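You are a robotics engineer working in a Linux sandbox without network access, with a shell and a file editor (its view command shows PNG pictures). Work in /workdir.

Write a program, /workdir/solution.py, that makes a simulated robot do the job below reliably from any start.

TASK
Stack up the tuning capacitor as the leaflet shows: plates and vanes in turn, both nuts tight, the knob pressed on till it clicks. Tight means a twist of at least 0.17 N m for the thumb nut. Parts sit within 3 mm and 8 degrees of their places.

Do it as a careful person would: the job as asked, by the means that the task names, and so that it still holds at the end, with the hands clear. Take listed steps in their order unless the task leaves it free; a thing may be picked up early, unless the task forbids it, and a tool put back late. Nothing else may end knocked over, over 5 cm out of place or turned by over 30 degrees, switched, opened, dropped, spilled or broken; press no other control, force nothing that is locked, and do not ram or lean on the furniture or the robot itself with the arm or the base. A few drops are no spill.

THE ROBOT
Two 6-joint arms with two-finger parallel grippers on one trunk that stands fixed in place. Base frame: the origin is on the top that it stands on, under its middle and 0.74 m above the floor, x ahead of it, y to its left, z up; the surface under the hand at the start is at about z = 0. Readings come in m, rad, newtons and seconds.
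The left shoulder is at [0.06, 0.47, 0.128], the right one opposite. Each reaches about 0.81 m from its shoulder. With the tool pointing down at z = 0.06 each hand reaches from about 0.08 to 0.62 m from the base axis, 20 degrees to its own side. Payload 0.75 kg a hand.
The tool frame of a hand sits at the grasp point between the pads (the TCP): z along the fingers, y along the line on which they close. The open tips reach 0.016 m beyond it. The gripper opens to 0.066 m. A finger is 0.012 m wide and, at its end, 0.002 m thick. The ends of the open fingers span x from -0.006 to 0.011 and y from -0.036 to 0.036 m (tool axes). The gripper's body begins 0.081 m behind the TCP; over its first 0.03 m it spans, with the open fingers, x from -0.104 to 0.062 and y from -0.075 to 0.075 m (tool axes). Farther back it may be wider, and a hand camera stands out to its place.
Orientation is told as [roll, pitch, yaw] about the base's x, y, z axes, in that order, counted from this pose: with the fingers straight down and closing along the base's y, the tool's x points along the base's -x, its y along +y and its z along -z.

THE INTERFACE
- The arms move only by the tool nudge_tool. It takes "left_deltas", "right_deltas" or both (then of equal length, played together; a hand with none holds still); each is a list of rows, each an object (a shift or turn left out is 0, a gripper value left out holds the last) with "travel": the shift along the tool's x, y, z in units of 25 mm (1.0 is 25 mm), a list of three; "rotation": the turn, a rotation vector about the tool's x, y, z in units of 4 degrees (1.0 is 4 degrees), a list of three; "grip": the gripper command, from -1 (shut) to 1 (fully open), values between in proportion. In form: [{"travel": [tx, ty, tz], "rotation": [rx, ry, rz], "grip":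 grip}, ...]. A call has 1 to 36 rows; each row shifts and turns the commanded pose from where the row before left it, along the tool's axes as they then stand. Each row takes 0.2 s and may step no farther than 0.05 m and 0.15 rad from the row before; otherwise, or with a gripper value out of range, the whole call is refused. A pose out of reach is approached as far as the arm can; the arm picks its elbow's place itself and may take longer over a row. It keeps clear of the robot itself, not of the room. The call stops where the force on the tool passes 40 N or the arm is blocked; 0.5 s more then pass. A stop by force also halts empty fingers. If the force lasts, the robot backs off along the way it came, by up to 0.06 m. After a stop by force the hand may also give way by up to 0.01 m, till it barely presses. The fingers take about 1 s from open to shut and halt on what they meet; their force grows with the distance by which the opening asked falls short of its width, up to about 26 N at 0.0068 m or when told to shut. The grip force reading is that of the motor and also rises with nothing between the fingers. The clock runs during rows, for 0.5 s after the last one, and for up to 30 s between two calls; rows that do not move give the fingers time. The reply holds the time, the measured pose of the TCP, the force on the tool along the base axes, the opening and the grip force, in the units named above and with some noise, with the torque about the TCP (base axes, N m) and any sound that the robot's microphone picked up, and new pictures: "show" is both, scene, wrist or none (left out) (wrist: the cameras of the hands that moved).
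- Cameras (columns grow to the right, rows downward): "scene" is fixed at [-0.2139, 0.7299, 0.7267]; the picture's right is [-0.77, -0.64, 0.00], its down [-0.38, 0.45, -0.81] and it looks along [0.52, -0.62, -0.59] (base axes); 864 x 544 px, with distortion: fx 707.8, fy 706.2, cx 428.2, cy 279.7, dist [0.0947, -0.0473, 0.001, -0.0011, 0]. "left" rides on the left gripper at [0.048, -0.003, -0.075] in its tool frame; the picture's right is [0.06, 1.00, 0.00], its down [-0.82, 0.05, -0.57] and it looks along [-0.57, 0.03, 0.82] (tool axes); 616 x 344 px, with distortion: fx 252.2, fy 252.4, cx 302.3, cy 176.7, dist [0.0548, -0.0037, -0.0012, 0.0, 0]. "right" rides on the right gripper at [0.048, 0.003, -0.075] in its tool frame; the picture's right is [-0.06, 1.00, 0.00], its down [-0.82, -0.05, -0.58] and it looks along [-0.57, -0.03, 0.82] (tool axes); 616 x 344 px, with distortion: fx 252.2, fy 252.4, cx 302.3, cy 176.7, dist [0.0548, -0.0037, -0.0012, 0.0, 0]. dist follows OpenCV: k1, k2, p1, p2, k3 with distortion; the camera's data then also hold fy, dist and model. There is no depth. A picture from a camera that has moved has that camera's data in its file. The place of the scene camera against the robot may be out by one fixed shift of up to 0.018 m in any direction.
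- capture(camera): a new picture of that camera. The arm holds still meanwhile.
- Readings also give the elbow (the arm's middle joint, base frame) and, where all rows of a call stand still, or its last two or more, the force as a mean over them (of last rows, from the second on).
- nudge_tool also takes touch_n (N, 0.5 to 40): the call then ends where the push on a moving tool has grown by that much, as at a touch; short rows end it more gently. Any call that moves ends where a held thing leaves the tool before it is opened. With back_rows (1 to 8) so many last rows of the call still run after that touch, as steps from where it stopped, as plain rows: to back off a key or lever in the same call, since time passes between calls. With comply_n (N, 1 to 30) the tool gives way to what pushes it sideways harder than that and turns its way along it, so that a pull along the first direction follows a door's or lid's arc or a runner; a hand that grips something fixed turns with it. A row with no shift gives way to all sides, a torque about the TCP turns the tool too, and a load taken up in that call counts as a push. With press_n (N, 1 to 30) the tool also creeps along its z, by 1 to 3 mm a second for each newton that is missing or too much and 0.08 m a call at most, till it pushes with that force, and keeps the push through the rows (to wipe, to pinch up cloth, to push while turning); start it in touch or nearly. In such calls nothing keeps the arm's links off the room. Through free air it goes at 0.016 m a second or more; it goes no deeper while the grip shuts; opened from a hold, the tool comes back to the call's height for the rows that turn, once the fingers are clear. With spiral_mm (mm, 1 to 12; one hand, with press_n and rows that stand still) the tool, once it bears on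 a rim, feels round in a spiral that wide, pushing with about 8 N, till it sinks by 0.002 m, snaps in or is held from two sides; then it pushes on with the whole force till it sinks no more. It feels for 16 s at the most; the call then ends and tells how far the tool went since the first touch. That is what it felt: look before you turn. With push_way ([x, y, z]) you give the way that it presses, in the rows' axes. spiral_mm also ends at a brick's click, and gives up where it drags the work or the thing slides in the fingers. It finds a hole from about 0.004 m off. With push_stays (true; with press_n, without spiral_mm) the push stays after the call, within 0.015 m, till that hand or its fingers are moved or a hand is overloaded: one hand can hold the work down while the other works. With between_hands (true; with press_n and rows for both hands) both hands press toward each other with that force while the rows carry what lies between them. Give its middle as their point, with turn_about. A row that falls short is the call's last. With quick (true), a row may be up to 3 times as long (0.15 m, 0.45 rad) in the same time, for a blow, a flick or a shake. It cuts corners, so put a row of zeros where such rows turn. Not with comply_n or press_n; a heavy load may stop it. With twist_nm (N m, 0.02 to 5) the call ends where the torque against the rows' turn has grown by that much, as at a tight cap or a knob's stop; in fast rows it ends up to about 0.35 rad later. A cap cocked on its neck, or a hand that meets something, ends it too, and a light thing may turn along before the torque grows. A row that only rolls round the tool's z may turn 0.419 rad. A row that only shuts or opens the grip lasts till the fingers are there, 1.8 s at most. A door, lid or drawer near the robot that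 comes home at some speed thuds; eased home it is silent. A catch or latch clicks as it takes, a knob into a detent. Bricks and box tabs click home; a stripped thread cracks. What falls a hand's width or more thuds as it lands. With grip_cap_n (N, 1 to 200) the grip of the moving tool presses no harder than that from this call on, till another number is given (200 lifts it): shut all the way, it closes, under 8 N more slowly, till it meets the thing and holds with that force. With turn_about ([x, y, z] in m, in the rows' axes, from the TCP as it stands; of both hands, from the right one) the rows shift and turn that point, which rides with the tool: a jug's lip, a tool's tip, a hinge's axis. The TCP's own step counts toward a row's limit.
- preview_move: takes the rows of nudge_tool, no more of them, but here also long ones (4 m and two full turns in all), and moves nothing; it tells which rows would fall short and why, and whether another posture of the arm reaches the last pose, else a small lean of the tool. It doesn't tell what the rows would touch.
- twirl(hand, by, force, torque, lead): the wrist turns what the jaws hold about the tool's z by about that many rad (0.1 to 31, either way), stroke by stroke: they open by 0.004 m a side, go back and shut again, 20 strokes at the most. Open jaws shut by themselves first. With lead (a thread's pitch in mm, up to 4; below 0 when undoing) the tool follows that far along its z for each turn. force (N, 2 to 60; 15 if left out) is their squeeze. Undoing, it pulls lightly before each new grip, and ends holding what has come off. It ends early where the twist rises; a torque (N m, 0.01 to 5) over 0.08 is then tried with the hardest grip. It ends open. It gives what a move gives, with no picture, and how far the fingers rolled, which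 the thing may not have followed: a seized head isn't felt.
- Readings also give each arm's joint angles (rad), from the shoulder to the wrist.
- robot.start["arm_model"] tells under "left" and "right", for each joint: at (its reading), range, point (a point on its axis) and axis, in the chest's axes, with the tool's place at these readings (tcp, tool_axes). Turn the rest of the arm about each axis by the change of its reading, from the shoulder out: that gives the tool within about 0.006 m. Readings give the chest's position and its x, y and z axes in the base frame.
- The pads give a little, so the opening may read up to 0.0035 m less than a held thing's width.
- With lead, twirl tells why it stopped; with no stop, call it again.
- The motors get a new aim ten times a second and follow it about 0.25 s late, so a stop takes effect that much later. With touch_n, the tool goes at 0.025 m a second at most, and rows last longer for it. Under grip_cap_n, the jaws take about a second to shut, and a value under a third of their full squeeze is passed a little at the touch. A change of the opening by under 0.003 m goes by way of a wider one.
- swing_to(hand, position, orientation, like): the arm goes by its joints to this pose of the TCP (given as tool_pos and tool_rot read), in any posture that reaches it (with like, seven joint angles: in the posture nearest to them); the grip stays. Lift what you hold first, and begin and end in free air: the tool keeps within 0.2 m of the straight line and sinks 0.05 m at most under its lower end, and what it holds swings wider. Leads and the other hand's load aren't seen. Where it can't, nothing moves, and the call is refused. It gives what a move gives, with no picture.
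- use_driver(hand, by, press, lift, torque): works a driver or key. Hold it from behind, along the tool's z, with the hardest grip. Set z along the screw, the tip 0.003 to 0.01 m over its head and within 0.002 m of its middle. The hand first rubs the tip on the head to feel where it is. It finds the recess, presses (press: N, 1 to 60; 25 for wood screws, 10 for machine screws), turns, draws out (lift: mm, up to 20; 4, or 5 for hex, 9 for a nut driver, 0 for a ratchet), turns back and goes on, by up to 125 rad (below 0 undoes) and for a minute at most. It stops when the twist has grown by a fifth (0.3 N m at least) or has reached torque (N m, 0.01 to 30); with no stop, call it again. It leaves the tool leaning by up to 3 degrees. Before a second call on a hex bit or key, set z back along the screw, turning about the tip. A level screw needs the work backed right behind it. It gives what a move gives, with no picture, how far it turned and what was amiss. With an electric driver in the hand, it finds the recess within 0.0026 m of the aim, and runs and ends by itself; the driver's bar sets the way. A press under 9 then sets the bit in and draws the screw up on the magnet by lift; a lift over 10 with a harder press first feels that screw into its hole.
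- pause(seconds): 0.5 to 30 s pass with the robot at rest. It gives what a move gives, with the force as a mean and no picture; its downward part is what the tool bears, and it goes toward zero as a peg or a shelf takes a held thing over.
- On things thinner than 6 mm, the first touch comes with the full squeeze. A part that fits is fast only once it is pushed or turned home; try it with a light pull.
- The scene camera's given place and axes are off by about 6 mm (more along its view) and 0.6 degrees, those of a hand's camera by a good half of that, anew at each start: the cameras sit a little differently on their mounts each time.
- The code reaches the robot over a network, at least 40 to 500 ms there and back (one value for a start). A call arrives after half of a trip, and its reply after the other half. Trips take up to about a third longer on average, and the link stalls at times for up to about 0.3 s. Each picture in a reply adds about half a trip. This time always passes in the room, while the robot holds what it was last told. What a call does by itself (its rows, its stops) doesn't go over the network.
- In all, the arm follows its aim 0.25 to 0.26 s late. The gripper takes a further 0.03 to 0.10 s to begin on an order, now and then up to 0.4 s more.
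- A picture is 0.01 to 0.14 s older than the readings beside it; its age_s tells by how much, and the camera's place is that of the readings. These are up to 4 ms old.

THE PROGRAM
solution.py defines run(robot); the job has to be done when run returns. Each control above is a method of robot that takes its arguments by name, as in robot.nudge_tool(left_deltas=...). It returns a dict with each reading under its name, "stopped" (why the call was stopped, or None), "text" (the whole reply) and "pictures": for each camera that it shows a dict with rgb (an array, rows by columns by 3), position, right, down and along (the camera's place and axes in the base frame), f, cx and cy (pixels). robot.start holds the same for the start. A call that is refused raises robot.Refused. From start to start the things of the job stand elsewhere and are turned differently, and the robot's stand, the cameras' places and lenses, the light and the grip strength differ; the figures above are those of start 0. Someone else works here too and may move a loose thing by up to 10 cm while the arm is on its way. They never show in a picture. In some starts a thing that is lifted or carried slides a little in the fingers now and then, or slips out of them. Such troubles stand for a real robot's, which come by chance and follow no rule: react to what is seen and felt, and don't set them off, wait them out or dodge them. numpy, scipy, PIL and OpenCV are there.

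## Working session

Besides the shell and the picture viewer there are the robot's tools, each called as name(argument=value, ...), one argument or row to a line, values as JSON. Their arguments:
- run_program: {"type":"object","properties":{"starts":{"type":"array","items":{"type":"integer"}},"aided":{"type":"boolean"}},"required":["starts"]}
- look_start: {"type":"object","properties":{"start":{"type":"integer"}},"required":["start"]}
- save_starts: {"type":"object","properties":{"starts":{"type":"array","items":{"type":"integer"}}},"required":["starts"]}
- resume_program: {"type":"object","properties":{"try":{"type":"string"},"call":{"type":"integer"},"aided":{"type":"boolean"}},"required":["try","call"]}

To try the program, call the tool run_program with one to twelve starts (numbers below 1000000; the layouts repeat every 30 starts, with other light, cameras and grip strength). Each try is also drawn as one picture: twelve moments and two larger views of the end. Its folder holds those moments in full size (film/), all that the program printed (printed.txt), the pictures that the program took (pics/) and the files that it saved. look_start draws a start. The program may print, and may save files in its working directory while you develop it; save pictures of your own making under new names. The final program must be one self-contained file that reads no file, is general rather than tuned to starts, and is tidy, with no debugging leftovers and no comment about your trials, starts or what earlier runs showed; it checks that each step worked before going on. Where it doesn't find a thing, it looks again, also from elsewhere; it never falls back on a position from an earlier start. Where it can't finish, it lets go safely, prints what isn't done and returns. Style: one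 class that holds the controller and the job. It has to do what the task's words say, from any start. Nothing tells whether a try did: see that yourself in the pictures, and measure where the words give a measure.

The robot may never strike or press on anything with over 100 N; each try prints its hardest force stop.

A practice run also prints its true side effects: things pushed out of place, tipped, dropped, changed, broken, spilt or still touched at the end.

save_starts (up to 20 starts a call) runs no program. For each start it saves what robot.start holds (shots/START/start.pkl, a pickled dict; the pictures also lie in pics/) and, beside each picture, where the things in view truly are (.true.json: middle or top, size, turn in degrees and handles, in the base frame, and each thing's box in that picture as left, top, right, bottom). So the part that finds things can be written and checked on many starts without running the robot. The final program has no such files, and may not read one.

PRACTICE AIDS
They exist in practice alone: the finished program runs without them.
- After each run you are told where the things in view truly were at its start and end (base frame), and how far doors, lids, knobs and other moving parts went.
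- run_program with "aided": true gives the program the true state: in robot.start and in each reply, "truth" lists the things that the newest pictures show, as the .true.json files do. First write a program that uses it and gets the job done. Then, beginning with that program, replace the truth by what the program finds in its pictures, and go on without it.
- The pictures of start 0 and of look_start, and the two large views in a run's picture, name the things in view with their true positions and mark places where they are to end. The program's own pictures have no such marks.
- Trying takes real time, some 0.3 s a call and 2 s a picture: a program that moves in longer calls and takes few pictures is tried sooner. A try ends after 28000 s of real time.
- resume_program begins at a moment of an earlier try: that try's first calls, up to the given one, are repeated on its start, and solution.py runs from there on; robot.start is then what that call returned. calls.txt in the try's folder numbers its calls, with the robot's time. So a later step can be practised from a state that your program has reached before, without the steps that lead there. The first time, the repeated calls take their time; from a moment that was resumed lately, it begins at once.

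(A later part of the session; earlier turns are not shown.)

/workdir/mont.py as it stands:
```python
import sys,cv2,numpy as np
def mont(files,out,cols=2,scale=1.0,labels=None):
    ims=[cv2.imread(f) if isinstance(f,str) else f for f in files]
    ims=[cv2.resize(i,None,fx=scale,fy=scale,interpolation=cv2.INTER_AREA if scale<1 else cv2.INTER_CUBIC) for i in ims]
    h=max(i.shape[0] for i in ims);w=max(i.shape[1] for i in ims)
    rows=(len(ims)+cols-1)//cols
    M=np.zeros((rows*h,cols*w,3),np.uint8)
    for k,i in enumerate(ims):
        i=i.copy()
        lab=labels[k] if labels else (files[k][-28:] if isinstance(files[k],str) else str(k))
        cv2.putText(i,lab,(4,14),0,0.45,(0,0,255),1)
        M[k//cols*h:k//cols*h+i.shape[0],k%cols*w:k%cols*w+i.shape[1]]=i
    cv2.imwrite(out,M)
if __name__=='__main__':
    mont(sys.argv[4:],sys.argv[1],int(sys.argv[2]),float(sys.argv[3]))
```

View /workdir/runs/037_start2026/film.png

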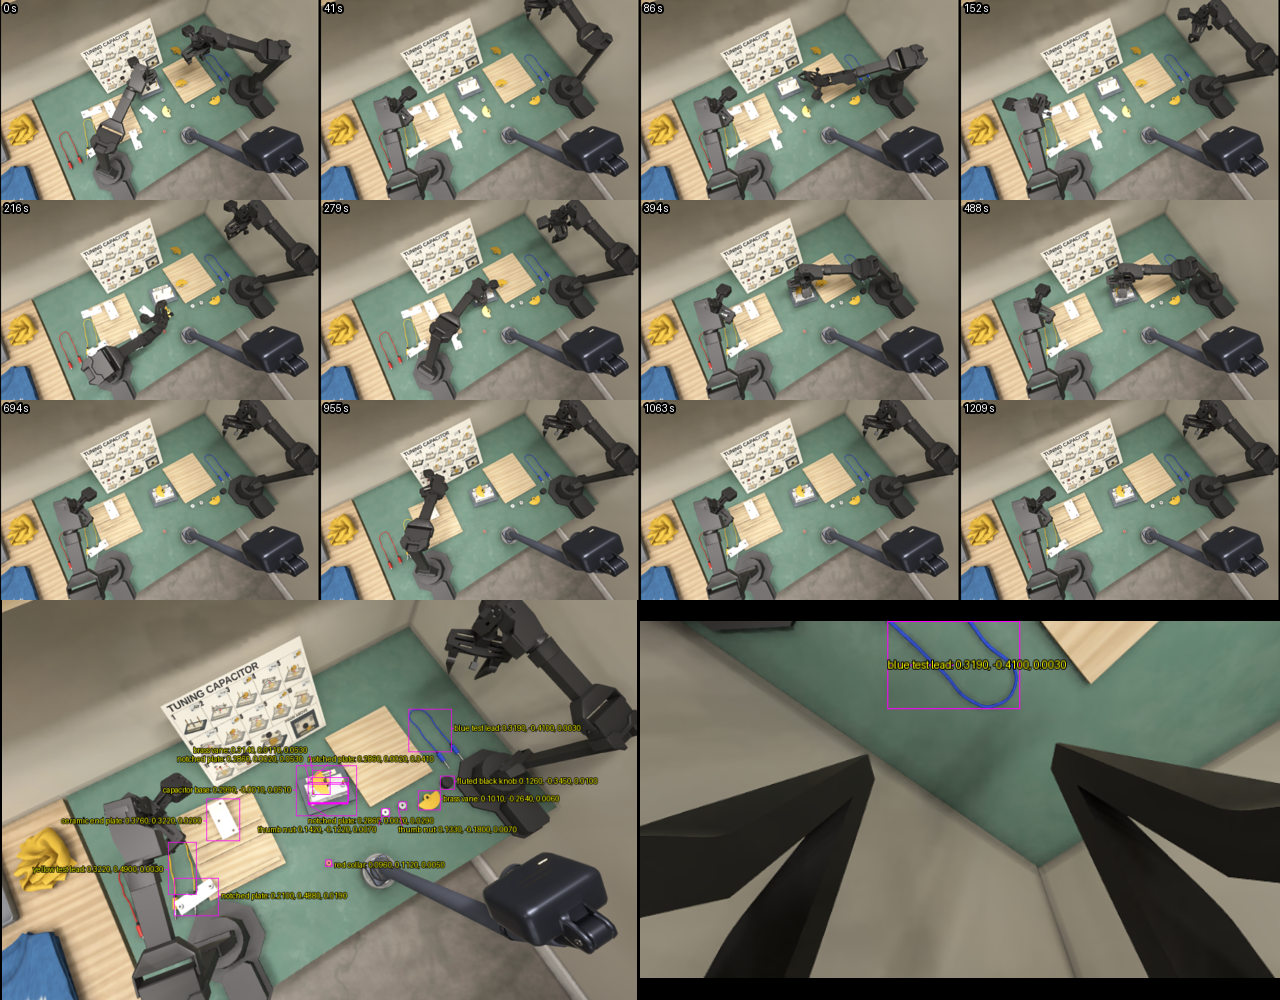

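```bash
cd /workdir
cat src/r_parts.py src/s_job.py src/h_find.py
```

```text
    # ------------------------------------------------------------ finding the loose parts

    def unclaimed(self, above):
        """The cells of a view from above in which neither the capacitor nor a known part shows."""
        bodies = [apply(part.T, part.kind.points) for part in self.parts]
        bodies += [apply(self.base, BASE.points[BASE.points[:, 2] < 0.03])]
        bodies += [apply(self.base @ step.seat, step.kind.points) for step in self.stack]
        taken = cv2.dilate(np.max([silhouette(above.view, body) for body in bodies], 0), np.ones((4, 4)))
        return shows(Record(clear=1 - taken), project(above.view, apply(inv(above.view.T), above.grid)))

    def missing(self, kind):
        """How many parts of a kind are still wanted, and neither known to lie somewhere nor in a hand."""
        wanted = sum(step.kind is kind for step in assembly_steps()[len(self.stack):])
        return wanted - sum(thing is not None and thing.kind is kind
                            for thing in self.parts + [arm.load for arm in self.arms])

    def find_parts(self, views, least):
        """Searches these views for the parts that are missing, the big kinds first; runners-up are kept as spares."""
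        aboves = [above for above in map(from_above, views) if above is not None]
        tables = [self.open_table(above) for above in aboves]
        for kind in (END_PLATE, PLATE, VANE, KNOB, NUT, COLLAR):
            missing, known, places, found = self.missing(kind), len(self.spares), [], []
            for above, table in zip(aboves, tables) if missing > 0 else ():
                above.allowed = table & self.unclaimed(above)
                places += likely_places(above, kind, 4)
            for place in sorted(places, key=lambda place: -place.merit)[:12 + 6 * missing]:
                if sum(part.score > 0.8 for part in found) >= missing:
                    break
                if not any(overlap(part, new_part(kind, place.T)) for part in found if part.score > 0.7 or kind.round):
                    found.append(self.spot(place, kind, aboves))
            for part in found:
                part.score -= 0.08 * sum(other.kind is kind and overlap(part, other) for other in self.lost)
            for part in sorted(found, key=lambda part: -part.score):
                on_top = part.score > 0.75 and not kind.round and any(other.kind is kind for other in self.lost)
                rivals = [other for other in self.parts + self.spares[known:] if other.kind is kind or not on_top]
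                if part.score > 0.35 and not any(overlap(part, other) for other in rivals):
                    (self.parts if part.score > least and self.missing(kind) > 0 else self.spares).append(part)
            self.log += found  #dbg
            self.say('found', kind.name, len(places), [(round(p.score, 2), apply(p.T, kind.middle)) for p in self.parts if p.kind is kind])  #dbg

    def spot(self, place, kind, aboves):
        """The part at a likely place, scored by shape and colour; a small one is judged in several views."""
        def judged(view, T):
            fit = self.locate(view, kind, T, 0.01, True)
            if fit is None or abs(apply(fit.T, kind.middle)[2] - 0.012) > 0.035:
                return new_part(kind, T, 0.3)
            score = min(fit.score + colour_merit(view, kind, fit.T), 0.2 + 1.4 * facing(view, kind, fit.T))
            return new_part(kind, fit.T, score)

        turns = [np.eye(4)] + [turned_about(np.eye(4), kind.middle, rot_z(np.pi))] * (len(kind.holes) > 1)
        part = max((judged(place.view, place.T @ about) for about in turns), key=lambda part: part.score)
        if kind.round and part.score > 0.4:
            middle = apply(place.T, kind.middle)
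            others = [above.view for above in aboves
                      if above.view is not place.view and open_at(above, middle, kind.radius)]
            others.sort(key=lambda view: norm(view.T[:3, 3] - middle))
            others = [judged(view, place.T) for view in others[:2]]
            score = (sum(other.score for other in (part, *others)) + 0.2) / (1.3 + len(others))
            part = max((part, *others), key=lambda part: part.score)
            part.score = score
        return part

    def astray_in(self, views, kind):
        """The flat part that these views show in any attitude, rather on the capacitor than beside it, or None."""
        def merit(part):
            covered = hides(capacitor, apply(part.T, kind.points), UP, -2).mean()
            if covered > 0.3 or any(likeness(part.T, twin) > 0.5 for T in known for twin in (T, *twins(kind, T))):
                return 0.0
            raised = apply(part.T, kind.middle)[2] > 0.016
            return part.score + 0.3 * raised if part.score > ASTRAY_SCORE else part.score * raised

        capacitor, bases = stacked_shape(self.stack), [self.base_below(view) for view in views]
        views = [Record(**{**vars(view), 'T': inv(self.base if base is None else base) @ view.T})
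                 for view, base in zip(views, bases)]
        others = [(step.kind, step.seat) for step in self.stack]
        others += [(part.kind, inv(self.base) @ part.T) for part in self.parts]
        known = [T for other, T in others if other is kind]
        poses = voted_poses(edge_votes(views, kind, capacitor, [(other.shape, T) for other, T in others]), kind, 40)
        part = max((joint_fit(views, kind, T, capacitor) for T in poses), key=merit)
        part = max((part, *(joint_fit(views, kind, T, capacitor) for T in twins(kind, part.T))), key=merit)
        self.say('astray', kind.name, part.score, merit(part), apply(self.base @ part.T, kind.middle), tilt_of(part.T) / DEG, part.all)  #dbg
        if merit(part) < 0.3:
            return None
        part.astray, part.T = part.T, self.base @ part.T
        return part

    # ------------------------------------------------------------ the job

    def get_bearings(self):
        """Finds the base, learns from it how both arms truly stand, and then finds the loose parts."""
        for arm in self.arms:
            self.sight_fingers(self.look(arm, grip=OPEN))
        for turned in (0.0, 0.4, -0.4):
            self.robot.tag = 'survey'  #dbg
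            views = self.survey(turned)
            self.robot.tag = 'calib'  #dbg
            self.map_table(views)
            if self.find_base(views) and all(self.calibrate(arm, 4, 0.025) for arm in self.arms[::-1]):
                self.map_table(views)
                self.find_parts(views, 0.5)
                self.clear_map()
                self.robot.tag = 'shift'  #dbg
                return
        raise Unfinished('the base was not found')

    def find_base_again(self):
        """Measures the base anew: near where it should be, or else wherever it turns up on the table."""
        self.mark_base(self.base)
        arms = sorted(self.arms, key=lambda arm: norm(true_tool(arm, arm.q)[:3, 3] - self.base[:3, 3]))
        for turned in (None, 0.0, 0.4, -0.4):
            found = turned is None or self.find_base(self.survey(turned))
            if found and all(self.calibrate(arm, 2, 0.02) for arm in arms):
                self.base_fresh = True
                return
        raise Unfinished('the base was lost from sight')

    def finds_more(self, kind, views, least):
        missing = self.missing(kind)
        self.find_parts(views, least)
        return self.missing(kind) < missing

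    def search_nearby(self, kind):
        """Looks for a missing part round about where one went missing; tells whether one was found."""
        for part in self.lost[::-1]:
            if part.kind is kind and not part.sought and part.score > 0.55:
                place = apply(part.T, kind.middle) * (1, 1, 0)
                for other in self.lost:
                    other.sought |= other.kind is kind and norm((other.T - part.T)[:2, 3]) < 0.04
                for least, distance in ((0.62, 0.3), (0.58, 0.18)):
                    if self.finds_more(kind, self.look_around(place, distance, 3), least):
                        return True
        return False

    def search_capacitor(self, kind):
        """Looks on and against the capacitor, if a flat part has gone missing there; tells whether it was found."""
        fallen, self.fallen = self.fallen, False
        views = self.look_around(apply(self.base, (0, 0, 0.04)), 0.24, 6) if fallen and not kind.round else []
        part = self.astray_in(views, kind) if views else None
        if part is None:
            return False
        before = [other for other in self.lost if other.astray is not None]
        if len(before) > 7:
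            raise Unfinished(f'a {kind.name} is caught in the capacitor')
        part.tried = before[-1].tried if before else []
        sure = part.score > ASTRAY_SCORE
        part.score = max(part.score, 0.5)
        (self.parts if sure else self.spares).append(part)
        return sure

    def take_spare(self, kind, least):
        """Counts the best runner-up of the searches as a part, to be looked at closely; tells whether there was one."""
        spares = [part for part in self.spares if part.kind is kind and part.score > least]
        if spares:
            self.parts.append(max(spares, key=lambda part: part.score))
        return bool(spares)

    def search_table(self, kind):
        """Looks for a missing part all over the table in several ways; tells whether one was found."""
        return any(self.finds_more(kind, self.survey(*next(self.searches)), 0.5) or self.take_spare(kind, 0.35)
                   for _ in SEARCHES)

    def choose(self, step):
        """The loose part that is handiest for a step."""
        def cost(part):
            plan = self.plan_grasp(part, step)
            effort = 20 if plan is None else plan.total
            return effort + 2 * part.failures - part.score - 50 * (part.astray is not None)

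        kind = step.kind
        if not (self.search_capacitor(kind) or any(part.kind is kind for part in self.parts)
                or self.search_nearby(kind) or self.take_spare(kind, 0.5) or self.search_table(kind)):
            raise Unfinished(f'no {kind.name} was found')
        parts = [part for part in self.parts if part.kind is kind]
        return parts[0] if len(parts) == 1 else min(parts, key=cost)

    def finish(self, arm, step, held, tight):
        """Sees to it that a part let go on its pins is home; tells whether it is, or None if it is not on them."""
        for attempt in range(4):
            seen = self.check_seat(arm, step)
            if seen is None and not self.base_fresh:
                self.find_base_again()
                seen = self.check_seat(arm, step)
            if seen is None:
                return None
            if seen.home and (tight or step.kind is not NUT) and (self.clicked() or step.kind is not KNOB):
                return True
            if attempt == 3:
                break
            if step.kind is KNOB:
                self.press_knob(arm, step)
            elif step.kind is NUT:
                tight = self.retighten(arm, step, np.clip(seen.T[2, 3] / MM - 2, 0, 5.6))
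            else:
                with contextlib.suppress(Dropped):
                    self.reseat(arm, step, held, seen)
        return False

    def put_on(self, step):
        """Fetches a part and puts it in its place; tells whether it is home there."""
        self.fallen, self.spares = False, [part for part in self.spares if part.astray is None]
        for _ in range(24):
            if len(self.stack) <= 6 and norm(self.base[:3, 3] - self.base_placed) > 0.02:
                self.bring_base_in_reach()
            self.say('=====', len(self.stack), step.kind.name, _)  #dbg
            arm, held, tight = None, None, False
            try:
                arm = self.pick(self.choose(step), step)
                held = arm and arm.load
                seat = arm and self.thread(arm, step)
                if seat is None:
                    continue
                if step.kind is NUT:
                    tight = self.tighten(arm, step, seat)
                else:
                    self.lower(arm, step, seat)
                    self.release(arm)
            except Dropped:
                if arm is None or norm(self.lost[-1].T[:2, 3] - self.base[:2, 3]) > 0.1:
                    continue
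            home = self.finish(arm, step, held, tight)
            if home is None:
                self.lose(new_part(step.kind, shift(*self.base[:2, 3]), 1.0))
                searches = (self.search_capacitor, self.search_nearby, self.search_table)
                if not any(look_for(step.kind) for look_for in searches):
                    home = self.finish(arm, step, held, tight)
            if home is not None:
                return home
        raise Unfinished(f'the {step.kind.name} could not be put on')

    def let_go(self):
        """Sets down what the hands still hold, and takes them clear."""
        for arm in self.arms:
            try:
                if arm.load is not None:
                    self.rise(arm, SHAFT_TOP + 0.028)
                    self.put_down(arm)
            except Exception:
                arm.load = None
            self.set_grip(arm, min(OPEN, arm.width + 0.012))
            self.rise(arm, SHAFT_TOP + 0.028)
            self.park(arm)

    def run(self):
        steps, faults = assembly_steps(), []
        try:
            self.get_bearings()
            self.bring_base_in_reach()
            for step in steps:
                self.robot.tag = f'step{len(self.stack)}'  #dbg
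                if not self.put_on(step):
                    if step.kind is not NUT:
                        raise Unfinished(f'the {step.kind.name} does not go home')
                    faults.append('a thumb nut is on, but not surely tight')
                self.stack.append(step)
                self.base_fresh = False
                self.stack_truth()  #dbg
        except Exception as trouble:
            import traceback; self.say(traceback.format_exc())  #dbg
            left = ', '.join(step.kind.name for step in steps[len(self.stack):])
            faults.append(f'{trouble}; still to go on: {left}')
        self.let_go()
        print('Not done: ' + '; '.join(faults) if faults else 'Done: stacked, both nuts tight, the knob clicked on.')


# ---------------------------------------------------------------- finding things anywhere in a picture

FINE = 0.002


def from_above(view, z=0.012):
    """The picture redrawn on a square grid at height z, x along its rows; None if it shows no table."""
    shown = GRID[mat_at(view, GRID, 0.55) != 0]
    if len(shown) < 200:
        return None
    spans = [np.arange(low - 0.02, high + 0.02, FINE) for low, high in zip(shown.min(0)[:2], shown.max(0)[:2])]
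    grid = np.stack(np.meshgrid(*spans, z, indexing='ij'), -1)[:, :, 0]
    pixels = project(view, apply(inv(view.T), grid)).astype(np.float32)
    smooth = cv2.GaussianBlur(view.image, (0, 0), 0.3 * FINE * view.f[0] / view.T[2, 3])
    return Record(view=view, grid=grid, image=cv2.remap(smooth, pixels[..., 0], pixels[..., 1], cv2.INTER_LINEAR),
                  clear=(mat_at(view, grid, 0.55) != 0).astype(np.uint8), allowed=None, responses=None)


def colour_match(view, colours, kind):
    """Near 1 for colours that a kind can have; brightness, redness and yellowness are taken against the mat's."""
    red, green, blue = np.moveaxis(np.log(colours + 4) - view.mat_colour, -1, 0)
    traits = np.stack([green, red - green, green - blue], -1)
    low, high = np.transpose(kind.colour)
    excess = np.maximum(np.maximum(low - traits, traits - high), 0) / (0.15, 0.05, 0.05)
    return np.exp(-0.5 * (excess ** 2).sum(-1))


def silhouette(view, points):
    """The mask of the pixels that a convex body with these corners (base frame) covers."""
    mask, pixels = np.zeros_like(view.clear), project(view, apply(inv(view.T), points))
    if shows(view, pixels).any():
        cv2.fillConvexPoly(mask, cv2.convexHull(np.rint(np.clip(pixels, -2000, 2000)).astype(np.int32)), 1)
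    return mask


def colour_merit(view, kind, T):
    """About 0 if a part at T (base frame) has its colour and that colour ends at its outline; else below."""
    body = silhouette(view, apply(T, kind.points))
    distance = cv2.distanceTransform(1 - body, cv2.DIST_L2, 3)
    inside = (body > 0) & (view.clear > 0)
    around = (distance > 1.5) & (distance < 2.5 + np.sqrt(body.sum()) / 4) & (view.clear > 0)
    if not inside.any() or not around.any():
        return -1.0
    shares = [colour_match(view, view.image[where], kind).mean() for where in (inside, around)]
    return 0.6 * min(shares[0] - 0.6, 0.1) - (1.2 if kind is COLLAR else 0.5) * shares[1]


def peaks(scores, least, most):
    """The cells of the highest local maxima."""
    rows, columns = np.nonzero((scores >= cv2.dilate(scores, np.ones((11, 11)))) & (scores > least))
    order = np.argsort(-scores[rows, columns])[:most]
    return list(zip(rows[order], columns[order]))


def outline_match(above, kind):
    """For each cell: how well a level part with its middle there matches the edges, and at which turn."""
    edges = kind.shape.edges
    rims = edges[(edges[:, 9] >= 0) & (edges[:, 5] == 0) & (edges[:, 2] < 25)]
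    rims = rims[::1 + len(rims) // 90]
    pad, (height, width) = int(kind.radius / FINE) + 2, above.clear.shape
    responses = np.pad(edge_responses(above), ((0, 0), (pad, pad), (pad, pad)), constant_values=0.15)
    best, yaws = np.zeros((height, width), np.float32), np.zeros((height, width))
    for yaw in np.arange(72) * 5 * DEG:
        cells = np.rint((rims[:, :3] * MM - kind.middle) @ rot_z(yaw).T / FINE).astype(int) + pad
        normals = rims[:, 6:9] @ rot_z(yaw).T
        bins = np.rint(np.arctan2(normals[:, 0], normals[:, 1]) / np.pi * 8).astype(int) % 8
        scores = np.zeros_like(best)
        for index, (row, column, _) in zip(bins, cells):
            scores += responses[index, row:row + height, column:column + width]
        yaws[scores > best] = yaw
        best = np.maximum(best, scores)
    return best / len(rims), yaws


def open_at(above, point, radius):
    """Whether nearly all within radius of a point is open to be searched in this view from above."""
    near = np.linalg.norm(above.grid[..., :2] - point[:2], axis=-1) < radius
    return (above.allowed & near).sum() > 0.7 * np.pi * (radius / FINE) ** 2


def likely_places(above, kind, most):
    """Level poses in which a part may lie: flat kinds go by outline and colour, round ones by a spot of colour."""
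    if not above.allowed.any():
        return []
    match = colour_match(above.view, above.image, kind).astype(np.float32)
    if kind.round:
        size = kind.points[:, 0].max() / FINE
        scores = (cv2.GaussianBlur(match * above.allowed, (0, 0), 0.5 * size)
                  - cv2.GaussianBlur(match, (0, 0), 1.4 * size))
        yaws = np.zeros_like(scores)
    else:
        scores, yaws = outline_match(above, kind)
        scores *= 0.6 + 0.4 * np.minimum(1.5 * cv2.GaussianBlur(match * above.allowed, (0, 0), 5), 1)
    return [Record(view=above.view, T=flat(*above.grid[cell][:2], yaws[cell]) @ shift(*-kind.middle[:2]),
                   merit=scores[cell])
            for cell in peaks(scores * above.allowed, 0.12 if kind.round else 0.25, most)]


def facing(view, kind, T):
    """How squarely a view shows a flat part at T (base frame), from 0 (edge-on) to 1; always 1 for a round part."""
    return 1.0 if kind.round else abs(T[:3, 2] @ unit(apply(T, kind.middle) - view.T[:3, 3]))


# ---------------------------------------------------------------- finding a flat part in any attitude

VOXEL, ASTRAY_SCORE = 0.003, 0.39
VOXELS = np.stack(np.meshgrid(np.arange(-20, 56), np.arange(-50, 51), np.arange(-50, 51),
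                              indexing='ij')[::-1], -1) * VOXEL
DIRECTIONS = np.array([(rot_z(2.4 * n) @ rot_y(np.arccos(n / 72)))[:, 2] for n in range(72)])


def unexplained(view, kind, bodies):
    """The view at half size; the edges of these shapes (camera frame) and those not of a kind's colour count little."""
    small = Record(image=cv2.resize(view.image, None, fx=0.5, fy=0.5, interpolation=cv2.INTER_AREA),
                   clear=view.clear[::2, ::2], f=view.f / 2, c=view.c / 2 - 0.25, k=view.k, responses=None)
    known = np.zeros(edge_responses(small).shape, np.uint8)
    for shape, T in bodies:
        _, pixels, normals = seen_edges(small, shape, T, [body for body in bodies if body[0] is not shape])
        for pixel, angle in zip(np.rint(pixels).astype(int).tolist(), np.arctan2(*normals.T[::-1]) / np.pi * 8):
            for index in (int(np.floor(angle)) % 8, int(np.ceil(angle)) % 8):
                cv2.circle(known[index], pixel, 1, 1, -1)
    small.responses = np.where(known > 0, np.minimum(small.responses, 0.15), small.responses)
    small.responses -= 0.4 * (1 - cv2.dilate(colour_match(view, small.image, kind).astype(np.float32), np.ones((5, 5))))
    return small


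def edge_votes(views, kind, capacitor, others):
    """For each of DIRECTIONS and VOXELS: from 0 to 5, how well the views show an edge of this kind there.

    The edges of the capacitor and of the other shapes do not count. All poses are in the frame of the capacitor's base.
    """
    voxels = VOXELS.reshape(-1, 3)
    ceiling = np.interp(np.hypot(*voxels.T[:2]), (0.075, 0.11, 0.148, 0.15), (0.125, 0.06, 0.03, -1))
    chosen = np.nonzero((voxels[:, 2] > -0.004) & (voxels[:, 2] < ceiling) & ~hides(capacitor, voxels, UP, -2))[0]
    looks, sightings = [], 1.5
    for view in views:
        back = inv(view.T)
        small = unexplained(view, kind, [(capacitor, back)] + [(shape, back @ T) for shape, T in others])
        placed = apply(back, voxels[chosen])
        pixels = project(small, placed)
        columns, rows = np.clip(np.rint(pixels), 0, np.array(small.clear.shape[::-1]) - 1).astype(int).T
        seen = shows(small, pixels) & ~hides(capacitor, voxels[chosen], view.T[:3, 3])
        looks.append((back[:3, :3], (placed[:, :2] / placed[:, 2:]).T, seen * small.responses[:, rows, columns]))
        sightings = sightings + seen
    votes = np.zeros((len(DIRECTIONS), len(voxels)), np.uint8)
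    for direction, row in zip(DIRECTIONS, votes):
        total = 0.15
        for rot, (u, v), responses in looks:
            x, y, z = rot @ direction
            bins = np.rint(np.arctan2(u * z - x, y - v * z) / np.pi * 8).astype(int) % 8
            total = total + np.take_along_axis(responses, bins[None], 0)[0]
        row[chosen] = np.clip(np.rint(8 * total / sightings), 0, 5)
    return votes


def voted_poses(votes, kind, count):
    """The distinct poses, some on the mat and most above it, in which a flat part's outline gathers the most votes."""
    rims = kind.shape.edges[(kind.shape.edges[:, 9] > 0)]
    rims = rims[np.linspace(0, len(rims) - 1, 50).astype(int)]
    lengthwise, step = rot_z(np.pi / 2 * np.ptp(kind.points, axis=0).argmax()), 0.0058 / kind.radius
    angles = list(itertools.product(np.arange(24) * np.pi / 12, np.arange(-5, 6) * step, np.arange(0, 2 * np.pi, step)))
    side = VOXELS.shape[1]
    first, low, length, found = 22 * side ** 2, 4 * side ** 2, 30 * side ** 2, ([], [])
    for rot in Rotation.from_euler('xyz', angles).as_matrix() @ lengthwise:
        starts = first + np.rint((rims[:, :3] * MM - kind.middle) @ rot.T / VOXEL).astype(int) @ (1, side, side ** 2)
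        total = np.zeros(length, np.uint8)
        for start, direction in zip(starts, np.abs(rims[:, 3:6] @ rot.T @ DIRECTIONS.T).argmax(1)):
            total += votes[direction, start:start + length]
        for group, best in zip(found, (total[:low].argmax(), low + total[low:].argmax())):
            group.append((int(total[best]), pose(rot, VOXELS.reshape(-1, 3)[first + best] - rot @ kind.middle)))
    poses = []
    for group, most in zip(found, (count // 3, count)):
        for _, T in sorted(group, key=lambda item: -item[0])[:20 * count]:
            if len(poses) < most and all(likeness(T, other) < 0.6 for other in poses):
                poses.append(T)
    return poses


def joint_fit(views, kind, T, capacitor):
    """A part fitted in all views at once, scored by the share of its edges that they show; in the frame of the base."""
    sigma = np.array([0.005] * 3 + [0.1] * 3)
    stiffness = np.diag(sigma ** -2.0)
    for reach in (5, 4, 3, 2, 2, 1.5):
        fits = [fit_shape(view, kind.shape, inv(view.T) @ T, sigma, (reach,), [(capacitor, inv(view.T))])
                for view in views]
        pull = sum((fit.information + stiffness) @ twist_of(inv(T) @ view.T @ fit.T) for view, fit in zip(views, fits))
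        T = T @ twist(np.linalg.solve(sum(fit.information for fit in fits) + stiffness, pull))
    fits = [fit_shape(view, kind.shape, inv(view.T) @ T, sigma, (), [(capacitor, inv(view.T))]) for view in views]
    part = new_part(kind, T, sum(fit.score * fit.count for fit in fits) / sum(fit.count + 60 for fit in fits))
    part.all = [(round(fit.score, 2), fit.count) for fit in fits]  #dbg
    return part


def twins(kind, T):
    """The poses in which a flat part's sheet lies where it does at T, but turned over or end for end."""
    pivot = np.r_[kind.middle[:2], np.mean(kind.shape.slabs[0][:2]) * MM]
    return [turned_about(T, pivot, turn(np.pi * axis)) for axis in np.eye(3)]
```

```bash
cd /workdir && cat b.sh dev.py; cat exp/dbg.py exp/full.py; sed -n 1,12p runs/037_start2026/calls.txt | cut -c1-220; ls runs/037_start2026/pics | head -20
```

```text
#!/bin/bash
cd /workdir; cat src/*.py exp/dbg.py exp/$1.py > solution.py; python3 -m py_compile solution.py
import os; os.environ['OMP_NUM_THREADS']='1'; os.environ['OPENBLAS_NUM_THREADS']='1'
import glob,json,pickle,sys,time
sys.path.insert(0,'/workdir')
from mont import mont
for _f in sorted(glob.glob('/workdir/src/*.py')):
    if os.path.basename(_f)<'m': exec(compile(open(_f).read(),_f,'exec'))
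_j=''.join(open(f).read() for f in sorted(glob.glob('/workdir/src/*.py')) if os.path.basename(f)>='m')
if _j: open('/workdir/tmp/JOB.py','w').write(_j);exec(compile(_j,'/workdir/tmp/JOB.py','exec'))
np.set_printoptions(linewidth=200,suppress=True,precision=4)
def loadpic(path):
    p=json.load(open(path+'.json'));p['rgb']=cv2.imread(path+'.png')[...,::-1].copy();return p
def load(path): return view_of(loadpic(path))
def runlog(d):
    """log entries with 'files' = {camera: path}"""
    L=pickle.load(open(d+'/log.pkl','rb'));F={c:sorted(f[:-4] for f in glob.glob(f'{d}/pics/*_{c}.png')) for c in('left','right','scene')}
    for c in F: F[c].sort(key=lambda f:int(os.path.basename(f).split('_')[0]))
    for r in L: r['files']={c:F[c].pop(0) for c in r.get('pictures',{}) if F[c]}
    return L
def draw(v,items,sc=3,crop=True,pad=8):
    im=cv2.resize(v.rgb[...,::-1],None,fx=sc,fy=sc,interpolation=cv2.INTER_CUBIC);A=[]
    for k,(S,T,*cov) in enumerate(items):
        _,uv,_=seen_edges(v,S,T,*cov);A.append(uv)
        for u in (uv+.5)*sc-.5: cv2.circle(im,tuple((u*8).round().astype(int)),7,[(255,0,255),(255,255,0),(0,0,255),(255,0,0)][k%4],-1,cv2.LINE_AA,3)
    uv=np.vstack(A) if A else []
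    if crop and len(uv):
        a=np.maximum((uv.min(0)-pad)*sc,0).astype(int);b=((uv.max(0)+pad)*sc).astype(int);im=im[a[1]:b[1],a[0]:b[0]]
    return im
def truth(s):
    T={}
    for f in sorted(glob.glob(f'/workdir/shots/{s%30}/pics/*.true.json')):
        for t in json.load(open(f))['things']: T[(t['name'],tuple(t['centre']))]=t
    return list(T.values())


import pickle, time
class Spy:
    def __init__(s,r): s.r=r;s.start=r.start;s.Refused=r.Refused;s.log=[dict(r.start,tag='start')];s.tag='';s.extra={};s.txt=open('trace.txt','w');s.t0=time.time();s.np=0;s.truth={};s.job=None;s.cap=1e9
    def __getattr__(s,n):
        def f(**k):
            if s.log[-1].get('t',0)>getattr(s,'cap',1e9): raise KeyboardInterrupt('cap')
            r=getattr(s.r,n)(**k);e=dict(r,tag=s.tag,call=n,args={a:b for a,b in k.items() if 'deltas' not in a},**s.extra)
            if e.get('pictures'): e['pictures']={c:{k:v for k,v in p.items() if k!='rgb'} for c,p in e['pictures'].items()};s.np+=1
            if getattr(s,'job',None): e['state']=dict(errors={a.hand:a.errors for a in s.job.arms},base=s.job.base,load={a.hand:a.load and (a.load.kind.name,a.load.T) for a in s.job.arms})
            s.log.append(e)
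            for k in r:
                if 'sound' in k or 'hear' in k: s.say('SOUND',k,r[k])
            if n not in('nudge_tool','swing_to','capture','preview_move'): s.say('TEXT',' | '.join(l for l in r['text'].split('\n') if not l.startswith(('left_','right_','chest'))))
            for t in r.get('truth') or []: s.truth[(t['name'],tuple(t['centre']))]=t
            return r
        return f
    def say(s,*a):
        def fm(x):
            if isinstance(x,(tuple,list)): return '('+' '.join(map(fm,x))+')'
            if isinstance(x,np.ndarray): return '['+' '.join((f'{v:.1f}' if np.abs(x).max()>.99 else f'{v:.4f}') for v in x.ravel())+']'
            if isinstance(x,float): return f'{x:.4f}' if abs(x)<.1 else f'{x:.2f}'
            return str(x)
        s.txt.write(f'{len(s.log)-1} {s.log[-1].get("t",0):.0f}s '+' '.join(map(fm,a))+'\n');s.txt.flush()
    def save(s):
        s.say('real time',time.time()-s.t0,'cpu',time.process_time(),'pictures',s.np)
        s.log[0]['pictures']={c:{} for c in s.log[0].get('pictures',{})}
        pickle.dump(s.log,open('log.pkl','wb'))
np.set_printoptions(linewidth=200,suppress=True,precision=4)
CapacitorJob.say=lambda self,*a: self.robot.say(*a)
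KINDS={'notched plate':PLATE,'brass vane':VANE,'ceramic end plate':END_PLATE,'red collar':COLLAR,'thumb nut':NUT,'fluted black knob':KNOB}
def true_parts(T):
    out=[]
    for t in T:
        if t['name'] in KINDS:
            k=KINDS[t['name']];R=rot_z(t['yaw']*DEG);m=k.middle*[1,1,0]+[0,0,t['size'][2]/2]
            p=new_part(k,pose(R,t['centre']-R@m));p.tilt=t['tilt']
            if not any(o.kind is k and norm(o.T[:3,3]-p.T[:3,3])<.01 for o in out): out.append(p)
    return out

def resumed(robot,folder,call):
    L=pickle.load(open('/workdir/runs/'+folder+'/log.pkl','rb'));st=L[call]['state'];n=int(folder.split('start')[1])
    first=dict(L[0]);first['pictures']={}
    import json,glob
    for h in('left','right'):
        f=sorted(glob.glob(f'/workdir/runs/{folder}/pics/000_{h}.json'))[0];p=json.load(open(f));p['rgb']=cv2.imread(f[:-4]+'png')[...,::-1].copy();first['pictures'][h]=p
    spy=Spy(robot);spy.start=first;j=CapacitorJob(spy);spy.job=j;j.note(robot.start);j.base=st['base'];j.marks=[j.base];j.leaflet=flat(.6,0,0)
    for a in j.arms:
        a.errors=st['errors'][a.hand];a.aim=a.q;l=st['load'][a.hand]
        if l:
            k=[k for k in KINDS.values() if k.name==l[0]][0];a.load=Record(kind=k,T=l[1],width=a.width,part=new_part(k,np.eye(4)))
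    return spy,j
def near_truth(j,names,r=.07):
    return [(t['name'][:7],np.array(t['centre'])*1e3,t['yaw'],t['tilt']) for t in j.robot.log[-1].get('truth',[]) if t['name'] in names and norm(np.subtract(t['centre'][:2],j.base[:2,3]))<r]
def nut_truth(j,step):
    p=apply(j.base,step.seat[:3,3]);return [(t['centre'][2],t['yaw'],t['tilt']) for t in j.reply.get('truth') or [] if t['name']=='thumb nut' and norm(t['centre'][:2]-p[:2])<.02]
def stack_truth(j):
    j.say('TRUTH',sorted(near_truth(j,KINDS),key=lambda t:t[1][2])[-2:])
CapacitorJob.nut_truth=nut_truth;CapacitorJob.stack_truth=stack_truth;CapacitorJob.dbg_show={'show':'wrist'}
def run(robot):
    import traceback
    spy=Spy(robot);j=CapacitorJob(spy);spy.job=j;spy.cap=2800
    try: j.run()
    except BaseException: j.say(traceback.format_exc());print(traceback.format_exc())
    finally: spy.save()
1 1.2 s nudge_tool
2 2.8 s nudge_tool
3 3.8 s swing_to
4 5.9 s nudge_tool
5 6.8 s swing_to
6 11.1 s nudge_tool
7 13.8 s nudge_tool
8 15.8 s nudge_tool
9 19.4 s nudge_tool
10 23.0 s nudge_tool
11 25.1 s nudge_tool
12 28.1 s nudge_tool
000_left.json
000_left.png
000_right.json
000_right.png
000_scene.json
000_scene.png
001_left.json
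001_left.png
002_right.json
002_right.png
007_left.json
007_left.png
009_left.json
009_left.png
010_left.json
010_left.png
011_left.json
011_left.png
013_left.json
013_left.png
```

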